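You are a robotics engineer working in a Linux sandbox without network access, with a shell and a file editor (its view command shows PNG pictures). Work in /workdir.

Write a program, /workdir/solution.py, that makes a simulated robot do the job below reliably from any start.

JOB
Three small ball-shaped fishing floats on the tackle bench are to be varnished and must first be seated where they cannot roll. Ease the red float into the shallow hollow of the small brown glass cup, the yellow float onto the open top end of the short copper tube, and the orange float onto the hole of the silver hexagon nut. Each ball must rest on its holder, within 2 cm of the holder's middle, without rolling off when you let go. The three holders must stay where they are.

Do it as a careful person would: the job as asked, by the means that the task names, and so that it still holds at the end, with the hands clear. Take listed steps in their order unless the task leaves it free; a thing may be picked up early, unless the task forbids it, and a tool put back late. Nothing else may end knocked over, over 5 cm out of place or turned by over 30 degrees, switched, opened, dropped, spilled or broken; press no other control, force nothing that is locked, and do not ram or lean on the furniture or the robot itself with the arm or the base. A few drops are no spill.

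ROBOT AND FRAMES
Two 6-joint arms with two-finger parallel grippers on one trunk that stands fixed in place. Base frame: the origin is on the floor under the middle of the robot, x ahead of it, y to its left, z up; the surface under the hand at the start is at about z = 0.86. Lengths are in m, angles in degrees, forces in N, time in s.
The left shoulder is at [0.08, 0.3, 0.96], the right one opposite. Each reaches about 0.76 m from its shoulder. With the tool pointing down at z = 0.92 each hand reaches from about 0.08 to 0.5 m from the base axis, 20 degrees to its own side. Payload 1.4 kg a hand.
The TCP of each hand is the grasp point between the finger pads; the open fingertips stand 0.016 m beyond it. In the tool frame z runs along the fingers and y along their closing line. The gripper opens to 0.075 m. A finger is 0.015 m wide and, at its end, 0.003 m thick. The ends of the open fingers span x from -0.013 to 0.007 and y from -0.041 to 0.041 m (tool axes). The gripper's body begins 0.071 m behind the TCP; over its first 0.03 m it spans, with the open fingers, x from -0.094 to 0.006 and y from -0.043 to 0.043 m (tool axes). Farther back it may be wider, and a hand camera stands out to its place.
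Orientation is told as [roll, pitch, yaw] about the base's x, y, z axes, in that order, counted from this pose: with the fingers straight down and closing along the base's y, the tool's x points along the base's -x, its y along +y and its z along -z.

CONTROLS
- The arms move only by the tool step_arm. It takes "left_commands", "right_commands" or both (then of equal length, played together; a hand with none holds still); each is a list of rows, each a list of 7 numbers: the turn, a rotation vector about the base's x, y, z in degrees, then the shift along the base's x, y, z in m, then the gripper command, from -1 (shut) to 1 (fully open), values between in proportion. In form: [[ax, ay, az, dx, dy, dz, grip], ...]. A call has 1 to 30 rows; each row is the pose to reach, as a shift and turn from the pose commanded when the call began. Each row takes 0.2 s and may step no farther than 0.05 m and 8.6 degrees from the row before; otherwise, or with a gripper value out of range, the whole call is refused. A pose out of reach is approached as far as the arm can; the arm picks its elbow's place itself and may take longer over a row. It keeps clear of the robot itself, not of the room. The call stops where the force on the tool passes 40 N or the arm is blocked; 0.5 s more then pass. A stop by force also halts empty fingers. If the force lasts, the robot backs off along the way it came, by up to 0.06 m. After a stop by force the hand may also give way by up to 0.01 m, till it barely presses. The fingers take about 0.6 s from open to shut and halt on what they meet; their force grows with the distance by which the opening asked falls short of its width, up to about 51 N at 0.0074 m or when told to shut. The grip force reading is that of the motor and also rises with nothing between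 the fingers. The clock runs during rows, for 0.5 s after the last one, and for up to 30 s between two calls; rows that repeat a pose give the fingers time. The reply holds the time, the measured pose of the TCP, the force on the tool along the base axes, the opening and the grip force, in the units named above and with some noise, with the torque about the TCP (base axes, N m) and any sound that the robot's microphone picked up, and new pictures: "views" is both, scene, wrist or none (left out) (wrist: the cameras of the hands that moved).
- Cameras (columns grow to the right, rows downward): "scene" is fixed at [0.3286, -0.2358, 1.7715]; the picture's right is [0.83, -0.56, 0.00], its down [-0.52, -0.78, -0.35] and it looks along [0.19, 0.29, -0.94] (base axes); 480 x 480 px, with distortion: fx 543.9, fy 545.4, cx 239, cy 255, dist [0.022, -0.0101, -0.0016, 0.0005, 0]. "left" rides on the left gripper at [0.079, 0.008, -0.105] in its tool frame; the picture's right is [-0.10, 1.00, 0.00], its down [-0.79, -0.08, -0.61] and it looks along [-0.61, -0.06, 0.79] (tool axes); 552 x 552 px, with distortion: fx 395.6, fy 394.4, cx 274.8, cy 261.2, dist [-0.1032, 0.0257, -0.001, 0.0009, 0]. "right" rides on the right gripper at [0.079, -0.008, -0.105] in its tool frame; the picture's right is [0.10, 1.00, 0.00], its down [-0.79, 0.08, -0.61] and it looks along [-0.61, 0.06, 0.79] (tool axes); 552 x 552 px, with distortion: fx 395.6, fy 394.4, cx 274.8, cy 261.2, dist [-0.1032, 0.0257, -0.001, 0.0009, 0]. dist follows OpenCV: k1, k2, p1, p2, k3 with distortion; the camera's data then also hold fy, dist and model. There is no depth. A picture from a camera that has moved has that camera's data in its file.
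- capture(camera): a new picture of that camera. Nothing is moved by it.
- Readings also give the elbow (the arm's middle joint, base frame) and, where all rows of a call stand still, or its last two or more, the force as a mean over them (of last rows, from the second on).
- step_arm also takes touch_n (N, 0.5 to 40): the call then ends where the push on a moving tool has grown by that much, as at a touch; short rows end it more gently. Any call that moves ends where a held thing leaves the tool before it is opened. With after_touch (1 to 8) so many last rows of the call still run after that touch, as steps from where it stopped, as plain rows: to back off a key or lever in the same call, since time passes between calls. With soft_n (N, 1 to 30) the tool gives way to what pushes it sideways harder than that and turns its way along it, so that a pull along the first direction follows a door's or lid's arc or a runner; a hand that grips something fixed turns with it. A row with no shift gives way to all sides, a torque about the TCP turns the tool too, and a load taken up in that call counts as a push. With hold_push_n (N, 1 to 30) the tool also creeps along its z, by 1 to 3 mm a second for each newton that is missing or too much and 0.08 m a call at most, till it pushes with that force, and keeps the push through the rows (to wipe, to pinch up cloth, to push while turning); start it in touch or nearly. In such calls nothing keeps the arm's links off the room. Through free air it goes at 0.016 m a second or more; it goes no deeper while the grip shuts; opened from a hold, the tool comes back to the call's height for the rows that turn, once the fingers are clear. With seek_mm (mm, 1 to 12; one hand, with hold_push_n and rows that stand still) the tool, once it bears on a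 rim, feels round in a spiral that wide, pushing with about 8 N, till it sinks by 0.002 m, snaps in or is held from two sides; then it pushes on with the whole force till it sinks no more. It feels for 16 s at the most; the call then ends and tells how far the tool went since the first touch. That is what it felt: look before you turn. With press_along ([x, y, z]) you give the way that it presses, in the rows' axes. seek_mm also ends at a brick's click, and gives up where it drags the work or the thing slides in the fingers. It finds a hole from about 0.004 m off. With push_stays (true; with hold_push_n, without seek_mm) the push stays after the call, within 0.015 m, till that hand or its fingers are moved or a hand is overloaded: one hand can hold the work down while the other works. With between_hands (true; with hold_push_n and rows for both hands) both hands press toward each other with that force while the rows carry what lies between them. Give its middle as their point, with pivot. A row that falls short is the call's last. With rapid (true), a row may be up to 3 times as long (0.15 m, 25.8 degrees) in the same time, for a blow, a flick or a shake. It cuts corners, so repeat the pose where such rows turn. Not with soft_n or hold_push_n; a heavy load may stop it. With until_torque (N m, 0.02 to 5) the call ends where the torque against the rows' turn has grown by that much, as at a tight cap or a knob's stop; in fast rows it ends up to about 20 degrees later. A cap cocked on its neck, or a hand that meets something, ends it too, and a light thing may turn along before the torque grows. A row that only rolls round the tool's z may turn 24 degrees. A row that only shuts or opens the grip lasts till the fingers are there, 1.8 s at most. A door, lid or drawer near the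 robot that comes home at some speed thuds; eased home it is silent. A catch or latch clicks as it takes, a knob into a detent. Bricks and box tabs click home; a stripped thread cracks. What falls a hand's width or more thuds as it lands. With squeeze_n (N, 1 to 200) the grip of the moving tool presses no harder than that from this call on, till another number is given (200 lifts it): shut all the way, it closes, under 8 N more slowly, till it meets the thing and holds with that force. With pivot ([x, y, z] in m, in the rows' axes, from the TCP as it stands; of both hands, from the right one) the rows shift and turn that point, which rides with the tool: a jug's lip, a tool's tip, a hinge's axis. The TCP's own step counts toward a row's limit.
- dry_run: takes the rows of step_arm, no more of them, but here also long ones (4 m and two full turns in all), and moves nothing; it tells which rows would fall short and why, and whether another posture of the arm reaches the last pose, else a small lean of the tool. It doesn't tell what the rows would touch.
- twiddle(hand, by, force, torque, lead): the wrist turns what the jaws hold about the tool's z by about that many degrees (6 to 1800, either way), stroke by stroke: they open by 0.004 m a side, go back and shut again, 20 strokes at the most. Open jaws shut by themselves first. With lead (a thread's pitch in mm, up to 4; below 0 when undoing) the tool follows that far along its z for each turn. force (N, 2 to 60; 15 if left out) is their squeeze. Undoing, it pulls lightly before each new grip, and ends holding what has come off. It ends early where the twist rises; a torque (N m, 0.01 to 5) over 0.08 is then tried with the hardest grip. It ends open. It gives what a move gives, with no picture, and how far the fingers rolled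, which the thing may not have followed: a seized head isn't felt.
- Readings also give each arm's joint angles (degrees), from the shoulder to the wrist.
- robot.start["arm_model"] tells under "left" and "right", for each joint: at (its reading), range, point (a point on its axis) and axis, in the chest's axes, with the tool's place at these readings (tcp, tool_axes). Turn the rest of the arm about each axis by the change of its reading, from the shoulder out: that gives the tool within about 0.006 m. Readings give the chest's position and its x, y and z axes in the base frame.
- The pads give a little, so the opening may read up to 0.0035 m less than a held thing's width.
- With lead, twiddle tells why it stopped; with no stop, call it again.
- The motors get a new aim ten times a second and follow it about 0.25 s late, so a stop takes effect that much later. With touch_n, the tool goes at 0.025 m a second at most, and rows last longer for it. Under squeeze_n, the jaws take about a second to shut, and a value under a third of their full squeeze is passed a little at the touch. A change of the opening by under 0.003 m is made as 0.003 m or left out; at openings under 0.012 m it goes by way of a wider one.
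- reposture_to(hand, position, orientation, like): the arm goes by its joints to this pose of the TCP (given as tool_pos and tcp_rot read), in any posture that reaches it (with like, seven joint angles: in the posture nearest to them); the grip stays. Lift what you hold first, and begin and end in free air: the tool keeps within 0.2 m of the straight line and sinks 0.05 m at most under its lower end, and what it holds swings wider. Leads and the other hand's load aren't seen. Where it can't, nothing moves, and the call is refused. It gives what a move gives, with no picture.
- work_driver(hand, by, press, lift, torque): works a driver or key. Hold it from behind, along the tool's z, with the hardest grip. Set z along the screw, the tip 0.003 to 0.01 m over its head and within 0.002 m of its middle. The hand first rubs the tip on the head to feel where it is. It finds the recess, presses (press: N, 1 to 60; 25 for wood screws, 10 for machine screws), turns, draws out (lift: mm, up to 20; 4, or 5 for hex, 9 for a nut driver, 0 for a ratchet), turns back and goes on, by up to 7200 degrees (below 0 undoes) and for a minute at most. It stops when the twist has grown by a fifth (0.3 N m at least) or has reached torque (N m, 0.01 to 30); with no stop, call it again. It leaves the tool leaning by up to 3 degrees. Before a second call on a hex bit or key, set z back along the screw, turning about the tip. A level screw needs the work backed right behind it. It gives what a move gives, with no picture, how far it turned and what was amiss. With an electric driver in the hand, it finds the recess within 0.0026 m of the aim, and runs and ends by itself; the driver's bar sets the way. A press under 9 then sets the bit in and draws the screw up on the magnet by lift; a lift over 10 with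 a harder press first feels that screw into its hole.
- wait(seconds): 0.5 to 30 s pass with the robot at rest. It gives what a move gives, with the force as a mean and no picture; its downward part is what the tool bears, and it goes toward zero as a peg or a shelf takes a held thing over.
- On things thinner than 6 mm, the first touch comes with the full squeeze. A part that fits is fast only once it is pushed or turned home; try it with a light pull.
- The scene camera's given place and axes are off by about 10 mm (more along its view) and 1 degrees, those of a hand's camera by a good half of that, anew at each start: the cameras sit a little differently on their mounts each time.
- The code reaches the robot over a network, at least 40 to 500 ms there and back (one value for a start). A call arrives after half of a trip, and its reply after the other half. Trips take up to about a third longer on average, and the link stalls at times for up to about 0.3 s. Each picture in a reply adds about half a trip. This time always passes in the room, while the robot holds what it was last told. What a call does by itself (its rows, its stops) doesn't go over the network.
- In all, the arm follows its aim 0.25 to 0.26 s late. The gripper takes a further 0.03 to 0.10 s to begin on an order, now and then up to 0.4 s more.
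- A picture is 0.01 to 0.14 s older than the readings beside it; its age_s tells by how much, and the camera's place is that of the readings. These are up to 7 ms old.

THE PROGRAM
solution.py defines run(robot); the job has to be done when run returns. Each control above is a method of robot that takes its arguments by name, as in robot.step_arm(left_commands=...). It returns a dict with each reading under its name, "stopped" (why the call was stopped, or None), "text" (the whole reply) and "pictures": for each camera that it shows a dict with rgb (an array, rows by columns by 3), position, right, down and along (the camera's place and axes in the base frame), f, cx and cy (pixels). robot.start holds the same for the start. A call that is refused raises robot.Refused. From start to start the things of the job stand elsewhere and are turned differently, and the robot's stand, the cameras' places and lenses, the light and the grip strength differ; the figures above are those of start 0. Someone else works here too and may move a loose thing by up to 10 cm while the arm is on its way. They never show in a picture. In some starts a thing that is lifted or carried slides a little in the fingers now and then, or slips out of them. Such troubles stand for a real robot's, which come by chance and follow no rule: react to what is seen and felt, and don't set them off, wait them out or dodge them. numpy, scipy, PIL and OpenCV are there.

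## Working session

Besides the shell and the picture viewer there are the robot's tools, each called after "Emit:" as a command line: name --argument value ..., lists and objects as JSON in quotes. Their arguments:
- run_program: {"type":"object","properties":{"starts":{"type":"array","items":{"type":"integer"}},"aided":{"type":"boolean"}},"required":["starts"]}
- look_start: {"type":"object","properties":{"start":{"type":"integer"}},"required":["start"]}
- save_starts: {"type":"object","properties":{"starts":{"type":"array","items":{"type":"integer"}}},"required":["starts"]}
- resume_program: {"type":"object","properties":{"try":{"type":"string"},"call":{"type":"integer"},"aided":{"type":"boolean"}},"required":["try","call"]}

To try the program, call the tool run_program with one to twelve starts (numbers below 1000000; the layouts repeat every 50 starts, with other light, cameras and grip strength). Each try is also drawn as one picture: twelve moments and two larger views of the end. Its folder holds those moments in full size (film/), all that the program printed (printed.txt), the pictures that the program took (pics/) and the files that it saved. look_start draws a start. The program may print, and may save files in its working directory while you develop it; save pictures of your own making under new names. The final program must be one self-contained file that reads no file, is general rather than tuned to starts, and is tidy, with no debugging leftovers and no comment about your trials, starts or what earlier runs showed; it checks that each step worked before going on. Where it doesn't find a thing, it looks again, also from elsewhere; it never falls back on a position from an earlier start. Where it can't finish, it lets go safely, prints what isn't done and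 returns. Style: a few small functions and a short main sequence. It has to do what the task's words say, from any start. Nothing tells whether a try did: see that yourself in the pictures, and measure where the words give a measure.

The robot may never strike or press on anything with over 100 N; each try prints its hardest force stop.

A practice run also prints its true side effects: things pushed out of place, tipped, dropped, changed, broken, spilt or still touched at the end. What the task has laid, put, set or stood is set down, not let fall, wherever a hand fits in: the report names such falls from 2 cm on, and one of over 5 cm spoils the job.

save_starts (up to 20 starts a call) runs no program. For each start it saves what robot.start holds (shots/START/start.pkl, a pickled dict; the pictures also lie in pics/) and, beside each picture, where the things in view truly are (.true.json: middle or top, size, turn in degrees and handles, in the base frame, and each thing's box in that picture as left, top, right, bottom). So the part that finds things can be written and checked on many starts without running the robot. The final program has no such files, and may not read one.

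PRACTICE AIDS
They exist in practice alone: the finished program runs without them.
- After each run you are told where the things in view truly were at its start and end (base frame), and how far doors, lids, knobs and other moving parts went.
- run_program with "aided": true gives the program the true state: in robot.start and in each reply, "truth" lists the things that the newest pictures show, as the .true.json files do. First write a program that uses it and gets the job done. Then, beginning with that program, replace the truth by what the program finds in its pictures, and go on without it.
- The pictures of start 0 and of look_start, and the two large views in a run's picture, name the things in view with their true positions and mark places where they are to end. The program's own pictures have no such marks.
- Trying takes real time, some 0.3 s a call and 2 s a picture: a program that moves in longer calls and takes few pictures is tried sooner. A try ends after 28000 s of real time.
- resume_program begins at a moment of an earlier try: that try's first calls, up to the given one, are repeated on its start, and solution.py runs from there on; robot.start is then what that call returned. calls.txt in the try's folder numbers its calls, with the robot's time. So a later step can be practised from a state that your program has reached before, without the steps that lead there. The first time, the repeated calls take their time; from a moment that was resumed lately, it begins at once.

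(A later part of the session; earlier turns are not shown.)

Emit:
run_program --starts '[1020,1021,1022,1023,1024,1025,1026,1027,1028,1029]'

```text
start 1020: the program ran to its end; ended at 199 s after 68 calls; force stops 0; side effects: none; picture: runs/048_start1020/film.png
truly, at the start (base frame, m): bobber middle [0.482, 0.054, 0.876], turned 161.0 degrees; copper coupler middle [0.45, 0.254, 0.877], turned 8.0 degrees; bobber middle [0.4, 0.009, 0.876], turned -93.0 degrees; caster cup middle [0.54, 0.017, 0.866], turned -69.0 degrees; bobber middle [0.354, -0.237, 0.876], turned -76.0 degrees; hex nut middle [0.545, -0.241, 0.865], turned 43.0 degrees; reel cloth middle [0.42, -0.36, 0.86], its own corners [[0.513, -0.457, 0.86], [0.506, -0.257, 0.86], [0.327, -0.263, 0.86], [0.334, -0.463, 0.86]], 100% lying open; paint brush middle [0.38, 0.27, 0.868], turned 90.0 degrees; sanding block middle [0.42, 0.49, 0.875], turned 90.0 degrees; varnish tin middle [0.63, -0.27, 0.895], turned 0.0 degrees; right top tackle chest drawer middle [0.564, -0.109, 0.703], slid to 0.0 (shut 0.0, open 0.385); middle top tackle chest drawer middle [0.565, 0.305, 0.702], slid to 0.0 (shut 0.0, open 0.385); spooler crank middle [0.62, 0.366, 0.977], turned to 0.0 degrees (shut 0.0, open 360.0); dock lamp switch middle [0.745, -0.37, 0.938], turned to -0.0 degrees (shut 0.0, open 50.0); reel spool middle [0.42, 0.64, 0.878], turned -90.0 degrees; battery pack middle [0.77, -0.19, 0.905], turned 0.0 degrees
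truly, at the end (base frame, m): bobber middle [0.449, 0.255, 0.91], turned -173.0 degrees; copper coupler middle [0.45, 0.254, 0.877], turned 8.0 degrees; bobber middle [0.541, 0.015, 0.888], turned -80.0 degrees; caster cup middle [0.54, 0.017, 0.866], turned -69.0 degrees; bobber middle [0.545, -0.241, 0.886], turned -80.0 degrees; sanding block middle [0.42, 0.49, 0.875], turned 90.0 degrees; reel cloth middle [0.42, -0.36, 0.86], its own corners [[0.513, -0.457, 0.86], [0.506, -0.257, 0.86], [0.327, -0.263, 0.86], [0.334, -0.463, 0.86]], 100% lying open; paint brush middle [0.38, 0.27, 0.868], turned 90.0 degrees; reel spool middle [0.42, 0.64, 0.878], turned -90.0 degrees; spooler crank middle [0.62, 0.366, 0.977], turned to 0.0 degrees (shut 0.0, open 360.0); dock sign middle [0.42, -0.73, 0.88], turned -90.0 degrees; reel spool middle [0.42, 0.73, 0.878], turned -90.0 degrees; varnish tin middle [0.63, -0.27, 0.895], turned 0.0 degrees
truly, parts that move: right top tackle chest drawer slides from 0 (shut) to 385 (open) mm: 0 at the start, 0 to 0 on the way, 0 at the end; middle top tackle chest drawer slides from 0 (shut) to 385 (open) mm: 0 at the start, 0 to 0 on the way, 0 at the end; spooler crank turns from 0 (shut) to 360 (open) degrees: 0 at the start, 0 to 0 on the way, 0 at the end; dock lamp switch turns from 0 (shut) to 50 (open) degrees: -0 at the start, -0 to -0 on the way, -0 at the end; aerator switch turns from 0 (shut) to 50 (open) degrees: -0 at the start, -0 to -0 on the way, -0 at the end; charger switch turns from 0 (shut) to 50 (open) degrees: -0 at the start, -0 to -0 on the way, -0 at the end; right second tackle chest drawer slides from 0 (shut) to 385 (open) mm: 0 at the start, 0 to 0 on the way, 0 at the end
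The red float rests on the cup.
The yellow float rests on the tube.
The orange float rests on the nut.

start 1021: the program ran to its end; ended at 182 s after 69 calls; force stops 0; side effects: none; picture: runs/048_start1021/film.png
truly, at the start (base frame, m): bobber middle [0.458, -0.011, 0.876], turned 142.0 degrees; copper coupler middle [0.684, 0.139, 0.877], turned -127.0 degrees; bobber middle [0.587, -0.1, 0.876], turned -81.0 degrees; caster cup middle [0.591, -0.037, 0.866], turned -100.0 degrees; bobber middle [0.464, -0.186, 0.876], turned -91.0 degrees; hex nut middle [0.612, -0.157, 0.865], turned 72.0 degrees; paint brush middle [0.518, 0.23, 0.868], turned 90.0 degrees; reel cloth middle [0.52, -0.36, 0.86], its own corners [[0.613, -0.457, 0.86], [0.606, -0.257, 0.86], [0.427, -0.263, 0.86], [0.434, -0.463, 0.86]], 100% lying open; sanding block middle [0.558, 0.45, 0.875], turned 90.0 degrees; middle top tackle chest drawer middle [0.665, 0.305, 0.702], slid to 0.0 (shut 0.0, open 0.385); spooler crank middle [0.72, 0.366, 0.977], turned to 0.0 degrees (shut 0.0, open 360.0); varnish tin middle [0.768, -0.31, 0.895], turned 0.0 degrees; right top tackle chest drawer middle [0.664, -0.109, 0.703], slid to 0.0 (shut 0.0, open 0.385)
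truly, at the end (base frame, m): bobber middle [0.682, 0.139, 0.91], turned -174.0 degrees; copper coupler middle [0.684, 0.139, 0.877], turned -127.0 degrees; bobber middle [0.595, -0.036, 0.888], turned -94.0 degrees; caster cup middle [0.591, -0.037, 0.866], turned -100.0 degrees; bobber middle [0.612, -0.157, 0.886], turned -92.0 degrees; hex nut middle [0.612, -0.157, 0.865], turned 72.0 degrees; reel cloth middle [0.52, -0.36, 0.86], its own corners [[0.613, -0.457, 0.86], [0.606, -0.257, 0.86], [0.427, -0.263, 0.86], [0.434, -0.463, 0.86]], 100% lying open; sanding block middle [0.558, 0.45, 0.875], turned 90.0 degrees; paint brush middle [0.518, 0.23, 0.868], turned 90.0 degrees; dock sign middle [0.52, -0.73, 0.88], turned -90.0 degrees; spooler crank middle [0.72, 0.366, 0.977], turned to 0.0 degrees (shut 0.0, open 360.0)
truly, parts that move: middle top tackle chest drawer slides from 0 (shut) to 385 (open) mm: 0 at the start, 0 to 0 on the way, 0 at the end; spooler crank turns from 0 (shut) to 360 (open) degrees: 0 at the start, 0 to 0 on the way, 0 at the end; right top tackle chest drawer slides from 0 (shut) to 385 (open) mm: 0 at the start, 0 to 0 on the way, 0 at the end; charger switch turns from 0 (shut) to 50 (open) degrees: -0 at the start, -0 to -0 on the way, -0 at the end; right second tackle chest drawer slides from 0 (shut) to 385 (open) mm: 0 at the start, 0 to 0 on the way, 0 at the end; dock lamp switch turns from 0 (shut) to 50 (open) degrees: -0 at the start, -0 to -0 on the way, -0 at the end
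The red float rests on the cup.
The yellow float rests on the tube.
The orange float rests on the nut.

start 1022: the program ran to its end; ended at 213 s after 73 calls; force stops 0; side effects: none; picture: runs/048_start1022/film.png
truly, at the start (base frame, m): bobber middle [0.537, 0.109, 0.876], turned 134.0 degrees; copper coupler middle [0.505, 0.288, 0.877], turned -106.0 degrees; bobber middle [0.431, -0.013, 0.876], turned 114.0 degrees; caster cup middle [0.645, 0.147, 0.866], turned -153.0 degrees; bobber middle [0.474, -0.135, 0.876], turned -144.0 degrees; hex nut middle [0.723, -0.032, 0.865], turned -145.0 degrees; paint brush middle [0.43, 0.346, 0.868], turned 90.0 degrees; reel cloth middle [0.47, -0.31, 0.86], its own corners [[0.563, -0.407, 0.86], [0.556, -0.207, 0.86], [0.377, -0.213, 0.86], [0.384, -0.413, 0.86]], 100% lying open; sanding block middle [0.47, 0.566, 0.875], turned 90.0 degrees; middle top tackle chest drawer middle [0.615, 0.355, 0.702], slid to 0.0 (shut 0.0, open 0.385); varnish tin middle [0.68, -0.194, 0.895], turned 0.0 degrees; spooler crank middle [0.67, 0.416, 0.977], turned to 0.0 degrees (shut 0.0, open 360.0); reel spool middle [0.47, 0.69, 0.878], turned -90.0 degrees; dock lamp switch middle [0.795, -0.294, 0.938], turned to -0.0 degrees (shut 0.0, open 50.0); charger switch middle [0.75, 0.06, 0.879], turned to -0.0 degrees (shut 0.0, open 50.0); middle second tackle chest drawer middle [0.615, 0.355, 0.517], slid to 0.0 (shut 0.0, open 0.385)
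truly, at the end (base frame, m): bobber middle [0.504, 0.288, 0.91], turned 176.0 degrees; copper coupler middle [0.505, 0.288, 0.877], turned -105.0 degrees; bobber middle [0.648, 0.146, 0.888], turned 140.0 degrees; caster cup middle [0.645, 0.147, 0.866], turned -153.0 degrees; bobber middle [0.724, -0.03, 0.886], turned -145.0 degrees; hex nut middle [0.723, -0.032, 0.865], turned -145.0 degrees; paint brush middle [0.43, 0.346, 0.868], turned 90.0 degrees; reel cloth middle [0.47, -0.31, 0.86], its own corners [[0.563, -0.407, 0.86], [0.556, -0.207, 0.86], [0.377, -0.213, 0.86], [0.384, -0.413, 0.86]], 100% lying open; sanding block middle [0.47, 0.566, 0.875], turned 90.0 degrees; dock sign middle [0.47, -0.68, 0.88], turned -90.0 degrees; reel spool middle [0.47, 0.69, 0.878], turned -90.0 degrees; spooler crank middle [0.67, 0.416, 0.977], turned to 0.0 degrees (shut 0.0, open 360.0)
truly, parts that move: middle top tackle chest drawer slides from 0 (shut) to 385 (open) mm: 0 at the start, 0 to 0 on the way, 0 at the end; spooler crank turns from 0 (shut) to 360 (open) degrees: 0 at the start, 0 to 0 on the way, 0 at the end; dock lamp switch turns from 0 (shut) to 50 (open) degrees: -0 at the start, -0 to -0 on the way, -0 at the end; charger switch turns from 0 (shut) to 50 (open) degrees: -0 at the start, -0 to -0 on the way, -0 at the end; middle second tackle chest drawer slides from 0 (shut) to 385 (open) mm: 0 at the start, 0 to 0 on the way, 0 at the end; right top tackle chest drawer slides from 0 (shut) to 385 (open) mm: 0 at the start, 0 to 0 on the way, 0 at the end; right second tackle chest drawer slides from 0 (shut) to 385 (open) mm: 0 at the start, 0 to 0 on the way, 0 at the end
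Setback: the left hand's camera does not see the yellow float
The red float rests on the cup.
The yellow float rests on the tube.
The orange float rests on the nut.

start 1023: the program ran to its end; ended at 192 s after 68 calls; force stops 0; side effects: none; picture: runs/048_start1023/film.png
truly, at the start (base frame, m): bobber middle [0.422, 0.083, 0.876], turned 112.0 degrees; copper coupler middle [0.665, 0.26, 0.877], turned -68.0 degrees; bobber middle [0.527, 0.021, 0.876], turned -100.0 degrees; caster cup middle [0.709, 0.008, 0.866], turned -70.0 degrees; bobber middle [0.474, -0.208, 0.876], turned 90.0 degrees; hex nut middle [0.7, -0.155, 0.865], turned 135.0 degrees; reel cloth middle [0.47, -0.36, 0.86], its own corners [[0.563, -0.457, 0.86], [0.556, -0.257, 0.86], [0.377, -0.263, 0.86], [0.384, -0.463, 0.86]], 100% lying open; paint brush middle [0.381, 0.23, 0.868], turned 90.0 degrees; sanding block middle [0.421, 0.45, 0.875], turned 90.0 degrees; varnish tin middle [0.631, -0.31, 0.895], turned 0.0 degrees; right top tackle chest drawer middle [0.614, -0.109, 0.703], slid to 0.0 (shut 0.0, open 0.385); middle top tackle chest drawer middle [0.615, 0.305, 0.702], slid to 0.0 (shut 0.0, open 0.385); dock lamp switch middle [0.746, -0.41, 0.938], turned to -0.0 degrees (shut 0.0, open 50.0); spooler crank middle [0.67, 0.366, 0.977], turned to 0.0 degrees (shut 0.0, open 360.0); dock lamp middle [0.772, -0.381, 1.0], turned -90.0 degrees; battery pack middle [0.82, -0.19, 0.905], turned 0.0 degrees
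truly, at the end (base frame, m): bobber middle [0.667, 0.261, 0.91], turned 129.0 degrees; copper coupler middle [0.665, 0.26, 0.877], turned -68.0 degrees; bobber middle [0.71, 0.008, 0.888], turned -105.0 degrees; caster cup middle [0.709, 0.008, 0.866], turned -70.0 degrees; bobber middle [0.699, -0.154, 0.886], turned 89.0 degrees; sanding block middle [0.421, 0.45, 0.875], turned 90.0 degrees; reel cloth middle [0.47, -0.36, 0.86], its own corners [[0.563, -0.457, 0.86], [0.556, -0.257, 0.86], [0.377, -0.263, 0.86], [0.384, -0.463, 0.86]], 100% lying open; paint brush middle [0.381, 0.23, 0.868], turned 90.0 degrees; dock sign middle [0.47, -0.73, 0.88], turned -90.0 degrees; varnish tin middle [0.631, -0.31, 0.895], turned 0.0 degrees; spooler crank middle [0.67, 0.366, 0.977], turned to 0.0 degrees (shut 0.0, open 360.0)
truly, parts that move: right top tackle chest drawer slides from 0 (shut) to 385 (open) mm: 0 at the start, 0 to 0 on the way, 0 at the end; middle top tackle chest drawer slides from 0 (shut) to 385 (open) mm: 0 at the start, 0 to 0 on the way, 0 at the end; dock lamp switch turns from 0 (shut) to 50 (open) degrees: -0 at the start, -0 to -0 on the way, -0 at the end; spooler crank turns from 0 (shut) to 360 (open) degrees: 0 at the start, 0 to 0 on the way, 0 at the end; charger switch turns from 0 (shut) to 50 (open) degrees: -0 at the start, -0 to -0 on the way, -0 at the end; right second tackle chest drawer slides from 0 (shut) to 385 (open) mm: 0 at the start, 0 to 0 on the way, 0 at the end; middle second tackle chest drawer slides from 0 (shut) to 385 (open) mm: 0 at the start, 0 to 0 on the way, 0 at the end
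The red float rests on the cup.
The yellow float rests on the tube.
The orange float rests on the nut.

start 1024: the program ran to its end; ended at 216 s after 77 calls; force stops 0; side effects: none; picture: runs/048_start1024/film.png
truly, at the start (base frame, m): bobber middle [0.465, -0.061, 0.876], turned -91.0 degrees; copper coupler middle [0.426, 0.083, 0.877], turned 74.0 degrees; bobber middle [0.473, -0.148, 0.876], turned -25.0 degrees; caster cup middle [0.639, 0.048, 0.866], turned -40.0 degrees; bobber middle [0.454, -0.207, 0.876], turned 9.0 degrees; hex nut middle [0.644, -0.199, 0.865], turned 165.0 degrees; reel cloth middle [0.42, -0.36, 0.86], its own corners [[0.513, -0.457, 0.86], [0.506, -0.257, 0.86], [0.327, -0.263, 0.86], [0.334, -0.463, 0.86]], 100% lying open; paint brush middle [0.345, 0.23, 0.868], turned 90.0 degrees; sanding block middle [0.385, 0.45, 0.875], turned 90.0 degrees; varnish tin middle [0.595, -0.31, 0.895], turned 0.0 degrees; spooler crank middle [0.62, 0.366, 0.977], turned to 0.0 degrees (shut 0.0, open 360.0); dock lamp switch middle [0.71, -0.41, 0.938], turned to -0.0 degrees (shut 0.0, open 50.0); dock lamp middle [0.736, -0.381, 1.0], turned -90.0 degrees; battery pack middle [0.77, -0.19, 0.905], turned 0.0 degrees; middle second tackle chest drawer middle [0.565, 0.305, 0.517], slid to 0.0 (shut 0.0, open 0.385); aerator switch middle [0.66, -0.625, 0.891], turned to -0.0 degrees (shut 0.0, open 50.0)
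truly, at the end (base frame, m): bobber middle [0.427, 0.082, 0.91], turned -83.0 degrees; copper coupler middle [0.426, 0.083, 0.877], turned 74.0 degrees; bobber middle [0.638, 0.048, 0.888], turned 19.0 degrees; caster cup middle [0.639, 0.048, 0.866], turned -40.0 degrees; bobber middle [0.643, -0.199, 0.886], turned -15.0 degrees; hex nut middle [0.644, -0.199, 0.865], turned 165.0 degrees; sanding block middle [0.385, 0.45, 0.875], turned 90.0 degrees; reel cloth middle [0.42, -0.36, 0.86], its own corners [[0.513, -0.457, 0.86], [0.506, -0.257, 0.86], [0.327, -0.263, 0.86], [0.334, -0.463, 0.86]], 100% lying open; paint brush middle [0.345, 0.23, 0.868], turned 90.0 degrees; spooler crank middle [0.62, 0.366, 0.977], turned to 0.0 degrees (shut 0.0, open 360.0); dock sign middle [0.42, -0.73, 0.88], turned -90.0 degrees; varnish tin middle [0.595, -0.31, 0.895], turned 0.0 degrees; dock lamp switch middle [0.71, -0.41, 0.938], turned to -0.0 degrees (shut 0.0, open 50.0); aerator switch middle [0.66, -0.625, 0.891], turned to -0.0 degrees (shut 0.0, open 50.0)
truly, parts that move: spooler crank turns from 0 (shut) to 360 (open) degrees: 0 at the start, 0 to 0 on the way, 0 at the end; dock lamp switch turns from 0 (shut) to 50 (open) degrees: -0 at the start, -0 to -0 on the way, -0 at the end; middle second tackle chest drawer slides from 0 (shut) to 385 (open) mm: 0 at the start, 0 to 0 on the way, 0 at the end; aerator switch turns from 0 (shut) to 50 (open) degrees: -0 at the start, -0 to -0 on the way, -0 at the end; middle top tackle chest drawer slides from 0 (shut) to 385 (open) mm: 0 at the start, 0 to 0 on the way, 0 at the end; charger switch turns from 0 (shut) to 50 (open) degrees: -0 at the start, -0 to -0 on the way, -0 at the end; right top tackle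 chest drawer slides from 0 (shut) to 385 (open) mm: 0 at the start, 0 to 0 on the way, 0 at the end; right second tackle chest drawer slides from 0 (shut) to 385 (open) mm: 0 at the start, 0 to 0 on the way, 0 at the end
Setback: the left hand's camera does not see the yellow float
The red float rests on the cup.
The yellow float rests on the tube.
The orange float rests on the nut.

start 1025: the program ran to its end; ended at 243 s after 76 calls; force stops 0; side effects: none; picture: runs/048_start1025/film.png
truly, at the start (base frame, m): bobber middle [0.408, 0.054, 0.876], turned -97.0 degrees; copper coupler middle [0.567, 0.194, 0.877], turned -91.0 degrees; bobber middle [0.477, -0.115, 0.876], turned -114.0 degrees; caster cup middle [0.55, -0.044, 0.866], turned -31.0 degrees; bobber middle [0.47, -0.2, 0.876], turned 12.0 degrees; hex nut middle [0.583, -0.153, 0.865], turned 158.0 degrees; reel cloth middle [0.42, -0.36, 0.86], its own corners [[0.513, -0.457, 0.86], [0.506, -0.257, 0.86], [0.327, -0.263, 0.86], [0.334, -0.463, 0.86]], 100% lying open; paint brush middle [0.414, 0.23, 0.868], turned 90.0 degrees; sanding block middle [0.454, 0.45, 0.875], turned 90.0 degrees; varnish tin middle [0.664, -0.31, 0.895], turned 0.0 degrees; right top tackle chest drawer middle [0.564, -0.109, 0.703], slid to 0.0 (shut 0.0, open 0.385); middle top tackle chest drawer middle [0.565, 0.305, 0.702], slid to 0.0 (shut 0.0, open 0.385); battery pack middle [0.77, -0.19, 0.905], turned 0.0 degrees; charger switch middle [0.7, 0.01, 0.879], turned to -0.0 degrees (shut 0.0, open 50.0); dock sign middle [0.42, -0.73, 0.88], turned -90.0 degrees; dock lamp middle [0.805, -0.381, 1.0], turned -90.0 degrees
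truly, at the end (base frame, m): bobber middle [0.568, 0.195, 0.91], turned -85.0 degrees; copper coupler middle [0.567, 0.194, 0.877], turned -91.0 degrees; bobber middle [0.552, -0.043, 0.888], turned -120.0 degrees; caster cup middle [0.55, -0.044, 0.866], turned -31.0 degrees; bobber middle [0.583, -0.152, 0.886], turned 14.0 degrees; reel cloth middle [0.42, -0.36, 0.86], its own corners [[0.513, -0.457, 0.86], [0.506, -0.257, 0.86], [0.327, -0.263, 0.86], [0.334, -0.463, 0.86]], 100% lying open; sanding block middle [0.454, 0.45, 0.875], turned 90.0 degrees; paint brush middle [0.414, 0.23, 0.868], turned 90.0 degrees; dock sign middle [0.42, -0.73, 0.88], turned -90.0 degrees; varnish tin middle [0.664, -0.31, 0.895], turned 0.0 degrees
truly, parts that move: right top tackle chest drawer slides from 0 (shut) to 385 (open) mm: 0 at the start, 0 to 0 on the way, 0 at the end; middle top tackle chest drawer slides from 0 (shut) to 385 (open) mm: 0 at the start, 0 to 0 on the way, 0 at the end; charger switch turns from 0 (shut) to 50 (open) degrees: -0 at the start, -0 to -0 on the way, -0 at the end; spooler crank turns from 0 (shut) to 360 (open) degrees: 0 at the start, 0 to 0 on the way, 0 at the end; dock lamp switch turns from 0 (shut) to 50 (open) degrees: -0 at the start, -0 to -0 on the way, -0 at the end; aerator switch turns from 0 (shut) to 50 (open) degrees: -0 at the start, -0 to -0 on the way, -0 at the end; right second tackle chest drawer slides from 0 (shut) to 385 (open) mm: 0 at the start, 0 to 0 on the way, 0 at the end
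Setback: the right hand's camera does not see the red float
The red float rests on the cup.
The yellow float rests on the tube.
The orange float rests on the nut.

start 1026: the program ran to its end; ended at 224 s after 75 calls; force stops 0; side effects: none; picture: runs/048_start1026/film.png
truly, at the start (base frame, m): bobber middle [0.505, 0.141, 0.876], turned -133.0 degrees; copper coupler middle [0.65, 0.231, 0.877], turned 75.0 degrees; bobber middle [0.412, -0.033, 0.876], turned -27.0 degrees; caster cup middle [0.7, -0.054, 0.866], turned -51.0 degrees; bobber middle [0.415, -0.121, 0.876], turned 70.0 degrees; hex nut middle [0.557, -0.066, 0.865], turned 74.0 degrees; reel cloth middle [0.42, -0.31, 0.86], its own corners [[0.513, -0.407, 0.86], [0.506, -0.207, 0.86], [0.327, -0.213, 0.86], [0.334, -0.413, 0.86]], 100% lying open; paint brush middle [0.419, 0.28, 0.868], turned 90.0 degrees; sanding block middle [0.459, 0.5, 0.875], turned 90.0 degrees; varnish tin middle [0.669, -0.26, 0.895], turned 0.0 degrees; middle top tackle chest drawer middle [0.565, 0.355, 0.702], slid to 0.0 (shut 0.0, open 0.385); right top tackle chest drawer middle [0.564, -0.059, 0.703], slid to 0.0 (shut 0.0, open 0.385); spooler crank middle [0.62, 0.416, 0.977], turned to 0.0 degrees (shut 0.0, open 360.0); battery pack middle [0.77, -0.14, 0.905], turned 0.0 degrees; reel spool middle [0.42, 0.69, 0.878], turned -90.0 degrees; dock lamp middle [0.81, -0.331, 1.0], turned -90.0 degrees
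truly, at the end (base frame, m): bobber middle [0.652, 0.232, 0.91], turned -131.0 degrees; copper coupler middle [0.65, 0.231, 0.877], turned 75.0 degrees; bobber middle [0.699, -0.054, 0.888], turned -44.0 degrees; caster cup middle [0.7, -0.054, 0.866], turned -51.0 degrees; bobber middle [0.558, -0.065, 0.886], turned 59.0 degrees; hex nut middle [0.557, -0.066, 0.865], turned 74.0 degrees; reel cloth middle [0.42, -0.31, 0.86], its own corners [[0.513, -0.407, 0.86], [0.506, -0.207, 0.86], [0.327, -0.213, 0.86], [0.334, -0.413, 0.86]], 100% lying open; sanding block middle [0.459, 0.5, 0.875], turned 90.0 degrees; paint brush middle [0.419, 0.28, 0.868], turned 90.0 degrees; dock sign middle [0.42, -0.68, 0.88], turned -90.0 degrees; reel spool middle [0.42, 0.69, 0.878], turned -90.0 degrees; spooler crank middle [0.62, 0.416, 0.977], turned to 0.0 degrees (shut 0.0, open 360.0); aerator switch middle [0.66, -0.575, 0.891], turned to -0.0 degrees (shut 0.0, open 50.0); varnish tin middle [0.669, -0.26, 0.895], turned 0.0 degrees
truly, parts that move: middle top tackle chest drawer slides from 0 (shut) to 385 (open) mm: 0 at the start, 0 to 0 on the way, 0 at the end; right top tackle chest drawer slides from 0 (shut) to 385 (open) mm: 0 at the start, 0 to 0 on the way, 0 at the end; spooler crank turns from 0 (shut) to 360 (open) degrees: 0 at the start, 0 to 0 on the way, 0 at the end; aerator switch turns from 0 (shut) to 50 (open) degrees: -0 at the start, -0 to -0 on the way, -0 at the end; charger switch turns from 0 (shut) to 50 (open) degrees: -0 at the start, -0 to -0 on the way, -0 at the end; right second tackle chest drawer slides from 0 (shut) to 385 (open) mm: 0 at the start, 0 to 0 on the way, 0 at the end; dock lamp switch turns from 0 (shut) to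 50 (open) degrees: -0 at the start, -0 to -0 on the way, -0 at the end
Setback: the right hand's camera does not see the orange float
The red float rests on the cup.
The yellow float rests on the tube.
The orange float rests on the nut.

start 1027: the program ran to its end; ended at 246 s after 79 calls; force stops 0; side effects: none; picture: runs/048_start1027/film.png
truly, at the start (base frame, m): bobber middle [0.458, 0.07, 0.876], turned -80.0 degrees; copper coupler middle [0.637, 0.255, 0.877], turned -160.0 degrees; bobber middle [0.547, -0.015, 0.876], turned 144.0 degrees; caster cup middle [0.682, 0.156, 0.866], turned 82.0 degrees; bobber middle [0.459, -0.164, 0.876], turned -24.0 degrees; hex nut middle [0.65, -0.16, 0.865], turned -116.0 degrees; reel cloth middle [0.47, -0.31, 0.86], its own corners [[0.563, -0.407, 0.86], [0.556, -0.207, 0.86], [0.377, -0.213, 0.86], [0.384, -0.413, 0.86]], 100% lying open; paint brush middle [0.491, 0.28, 0.868], turned 90.0 degrees; sanding block middle [0.531, 0.5, 0.875], turned 90.0 degrees; middle top tackle chest drawer middle [0.615, 0.355, 0.702], slid to 0.0 (shut 0.0, open 0.385); spooler crank middle [0.67, 0.416, 0.977], turned to 0.0 degrees (shut 0.0, open 360.0); varnish tin middle [0.741, -0.26, 0.895], turned 0.0 degrees; right top tackle chest drawer middle [0.614, -0.059, 0.703], slid to 0.0 (shut 0.0, open 0.385); charger switch middle [0.75, 0.06, 0.879], turned to -0.0 degrees (shut 0.0, open 50.0); middle second tackle chest drawer middle [0.615, 0.355, 0.517], slid to 0.0 (shut 0.0, open 0.385)
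truly, at the end (base frame, m): bobber middle [0.639, 0.256, 0.91], turned -54.0 degrees; copper coupler middle [0.637, 0.255, 0.877], turned -160.0 degrees; bobber middle [0.683, 0.156, 0.888], turned -162.0 degrees; caster cup middle [0.682, 0.156, 0.866], turned 82.0 degrees; bobber middle [0.651, -0.16, 0.886], turned -4.0 degrees; reel cloth middle [0.47, -0.31, 0.86], its own corners [[0.563, -0.407, 0.86], [0.556, -0.207, 0.86], [0.377, -0.213, 0.86], [0.384, -0.413, 0.86]], 100% lying open; paint brush middle [0.491, 0.28, 0.868], turned 90.0 degrees; sanding block middle [0.531, 0.5, 0.875], turned 90.0 degrees; dock sign middle [0.47, -0.68, 0.88], turned -90.0 degrees; spooler crank middle [0.67, 0.416, 0.977], turned to 0.0 degrees (shut 0.0, open 360.0)
truly, parts that move: middle top tackle chest drawer slides from 0 (shut) to 385 (open) mm: 0 at the start, 0 to 0 on the way, 0 at the end; spooler crank turns from 0 (shut) to 360 (open) degrees: 0 at the start, 0 to 0 on the way, 0 at the end; right top tackle chest drawer slides from 0 (shut) to 385 (open) mm: 0 at the start, 0 to 0 on the way, 0 at the end; charger switch turns from 0 (shut) to 50 (open) degrees: -0 at the start, -0 to -0 on the way, -0 at the end; middle second tackle chest drawer slides from 0 (shut) to 385 (open) mm: 0 at the start, 0 to 0 on the way, 0 at the end; right second tackle chest drawer slides from 0 (shut) to 385 (open) mm: 0 at the start, 0 to 0 on the way, 0 at the end; dock lamp switch turns from 0 (shut) to 50 (open) degrees: -0 at the start, -0 to -0 on the way, -0 at the end
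Setback: the left hand's camera does not see the red float
The red float rests on the cup.
The yellow float rests on the tube.
The orange float rests on the nut.

start 1028: the program ran to its end; ended at 205 s after 69 calls; force stops 0; side effects: none; picture: runs/048_start1028/film.png
truly, at the start (base frame, m): bobber middle [0.459, -0.004, 0.876], turned -102.0 degrees; copper coupler middle [0.582, 0.22, 0.877], turned -128.0 degrees; bobber middle [0.515, 0.008, 0.876], turned -177.0 degrees; caster cup middle [0.682, 0.016, 0.866], turned -125.0 degrees; bobber middle [0.439, -0.263, 0.876], turned 96.0 degrees; hex nut middle [0.546, -0.262, 0.865], turned -95.0 degrees; paint brush middle [0.493, 0.18, 0.868], turned 90.0 degrees; sanding block middle [0.533, 0.4, 0.875], turned 90.0 degrees; reel cloth middle [0.47, -0.41, 0.86], its own corners [[0.563, -0.507, 0.86], [0.556, -0.307, 0.86], [0.377, -0.313, 0.86], [0.384, -0.513, 0.86]], 100% lying open; middle top tackle chest drawer middle [0.615, 0.255, 0.702], slid to 0.0 (shut 0.0, open 0.385); spooler crank middle [0.67, 0.316, 0.977], turned to 0.0 degrees (shut 0.0, open 360.0); right top tackle chest drawer middle [0.614, -0.159, 0.703], slid to 0.0 (shut 0.0, open 0.385); middle second tackle chest drawer middle [0.615, 0.255, 0.517], slid to 0.0 (shut 0.0, open 0.385); varnish tin middle [0.743, -0.36, 0.895], turned 0.0 degrees
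truly, at the end (base frame, m): bobber middle [0.581, 0.22, 0.91], turned -64.0 degrees; copper coupler middle [0.582, 0.22, 0.877], turned -128.0 degrees; bobber middle [0.683, 0.016, 0.888], turned -142.0 degrees; caster cup middle [0.682, 0.016, 0.866], turned -125.0 degrees; bobber middle [0.547, -0.262, 0.886], turned 94.0 degrees; hex nut middle [0.546, -0.262, 0.865], turned -95.0 degrees; reel cloth middle [0.47, -0.41, 0.86], its own corners [[0.563, -0.507, 0.86], [0.556, -0.307, 0.86], [0.377, -0.313, 0.86], [0.384, -0.513, 0.86]], 100% lying open; sanding block middle [0.533, 0.4, 0.875], turned 90.0 degrees; paint brush middle [0.493, 0.18, 0.868], turned 90.0 degrees; spooler crank middle [0.67, 0.316, 0.977], turned to 0.0 degrees (shut 0.0, open 360.0); dock sign middle [0.47, -0.78, 0.88], turned -90.0 degrees
truly, parts that move: middle top tackle chest drawer slides from 0 (shut) to 385 (open) mm: 0 at the start, 0 to 0 on the way, 0 at the end; spooler crank turns from 0 (shut) to 360 (open) degrees: 0 at the start, 0 to 0 on the way, 0 at the end; right top tackle chest drawer slides from 0 (shut) to 385 (open) mm: 0 at the start, 0 to 0 on the way, 0 at the end; middle second tackle chest drawer slides from 0 (shut) to 385 (open) mm: 0 at the start, 0 to 0 on the way, 0 at the end; charger switch turns from 0 (shut) to 50 (open) degrees: -0 at the start, -0 to -0 on the way, -0 at the end; right second tackle chest drawer slides from 0 (shut) to 385 (open) mm: 0 at the start, 0 to 0 on the way, 0 at the end; dock lamp switch turns from 0 (shut) to 50 (open) degrees: -0 at the start, -0 to -0 on the way, -0 at the end
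The red float rests on the cup.
The yellow float rests on the tube.
The orange float rests on the nut.

start 1029: the program ran to its end; ended at 220 s after 65 calls; force stops 0; side effects: none; picture: runs/048_start1029/film.png
truly, at the start (base frame, m): bobber middle [0.324, 0.078, 0.876], turned 169.0 degrees; copper coupler middle [0.455, 0.273, 0.877], turned 34.0 degrees; bobber middle [0.514, 0.008, 0.876], turned 166.0 degrees; caster cup middle [0.493, 0.086, 0.866], turned -115.0 degrees; bobber middle [0.355, -0.227, 0.876], turned -33.0 degrees; hex nut middle [0.574, -0.154, 0.865], turned -44.0 degrees; reel cloth middle [0.42, -0.36, 0.86], its own corners [[0.513, -0.457, 0.86], [0.506, -0.257, 0.86], [0.327, -0.263, 0.86], [0.334, -0.463, 0.86]], 100% lying open; paint brush middle [0.341, 0.23, 0.868], turned 90.0 degrees; sanding block middle [0.381, 0.45, 0.875], turned 90.0 degrees; varnish tin middle [0.591, -0.31, 0.895], turned 0.0 degrees; middle top tackle chest drawer middle [0.565, 0.305, 0.702], slid to 0.0 (shut 0.0, open 0.385); spooler crank middle [0.62, 0.366, 0.977], turned to 0.0 degrees (shut 0.0, open 360.0); right top tackle chest drawer middle [0.564, -0.109, 0.703], slid to 0.0 (shut 0.0, open 0.385); dock lamp switch middle [0.706, -0.41, 0.938], turned to -0.0 degrees (shut 0.0, open 50.0); dock lamp middle [0.732, -0.381, 1.0], turned -90.0 degrees; battery pack middle [0.77, -0.19, 0.905], turned 0.0 degrees
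truly, at the end (base frame, m): bobber middle [0.455, 0.274, 0.91], turned -156.0 degrees; copper coupler middle [0.455, 0.273, 0.877], turned 34.0 degrees; bobber middle [0.493, 0.085, 0.888], turned 171.0 degrees; caster cup middle [0.493, 0.086, 0.866], turned -115.0 degrees; bobber middle [0.576, -0.153, 0.886], turned -31.0 degrees; hex nut middle [0.574, -0.154, 0.865], turned -44.0 degrees; sanding block middle [0.381, 0.45, 0.875], turned 90.0 degrees; reel cloth middle [0.42, -0.36, 0.86], its own corners [[0.513, -0.457, 0.86], [0.506, -0.257, 0.86], [0.327, -0.263, 0.86], [0.334, -0.463, 0.86]], 100% lying open; paint brush middle [0.341, 0.23, 0.868], turned 90.0 degrees; spooler crank middle [0.62, 0.366, 0.977], turned to 0.0 degrees (shut 0.0, open 360.0); varnish tin middle [0.591, -0.31, 0.895], turned 0.0 degrees; dock sign middle [0.42, -0.73, 0.88], turned -90.0 degrees; middle top tackle chest drawer middle [0.565, 0.305, 0.702], slid to 0.0 (shut 0.0, open 0.385); dock lamp switch middle [0.706, -0.41, 0.938], turned to -0.0 degrees (shut 0.0, open 50.0); aerator switch middle [0.66, -0.625, 0.891], turned to -0.0 degrees (shut 0.0, open 50.0); dock lamp middle [0.732, -0.381, 1.0], turned -90.0 degrees
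truly, parts that move: middle top tackle chest drawer slides from 0 (shut) to 385 (open) mm: 0 at the start, 0 to 0 on the way, 0 at the end; spooler crank turns from 0 (shut) to 360 (open) degrees: 0 at the start, 0 to 0 on the way, 0 at the end; right top tackle chest drawer slides from 0 (shut) to 385 (open) mm: 0 at the start, 0 to 0 on the way, 0 at the end; dock lamp switch turns from 0 (shut) to 50 (open) degrees: -0 at the start, -0 to -0 on the way, -0 at the end; aerator switch turns from 0 (shut) to 50 (open) degrees: -0 at the start, -0 to -0 on the way, -0 at the end; charger switch turns from 0 (shut) to 50 (open) degrees: -0 at the start, -0 to -0 on the way, -0 at the end; right second tackle chest drawer slides from 0 (shut) to 385 (open) mm: 0 at the start, 0 to 0 on the way, 0 at the end
The red float rests on the cup.
The yellow float rests on the tube.
The orange float rests on the nut.
```

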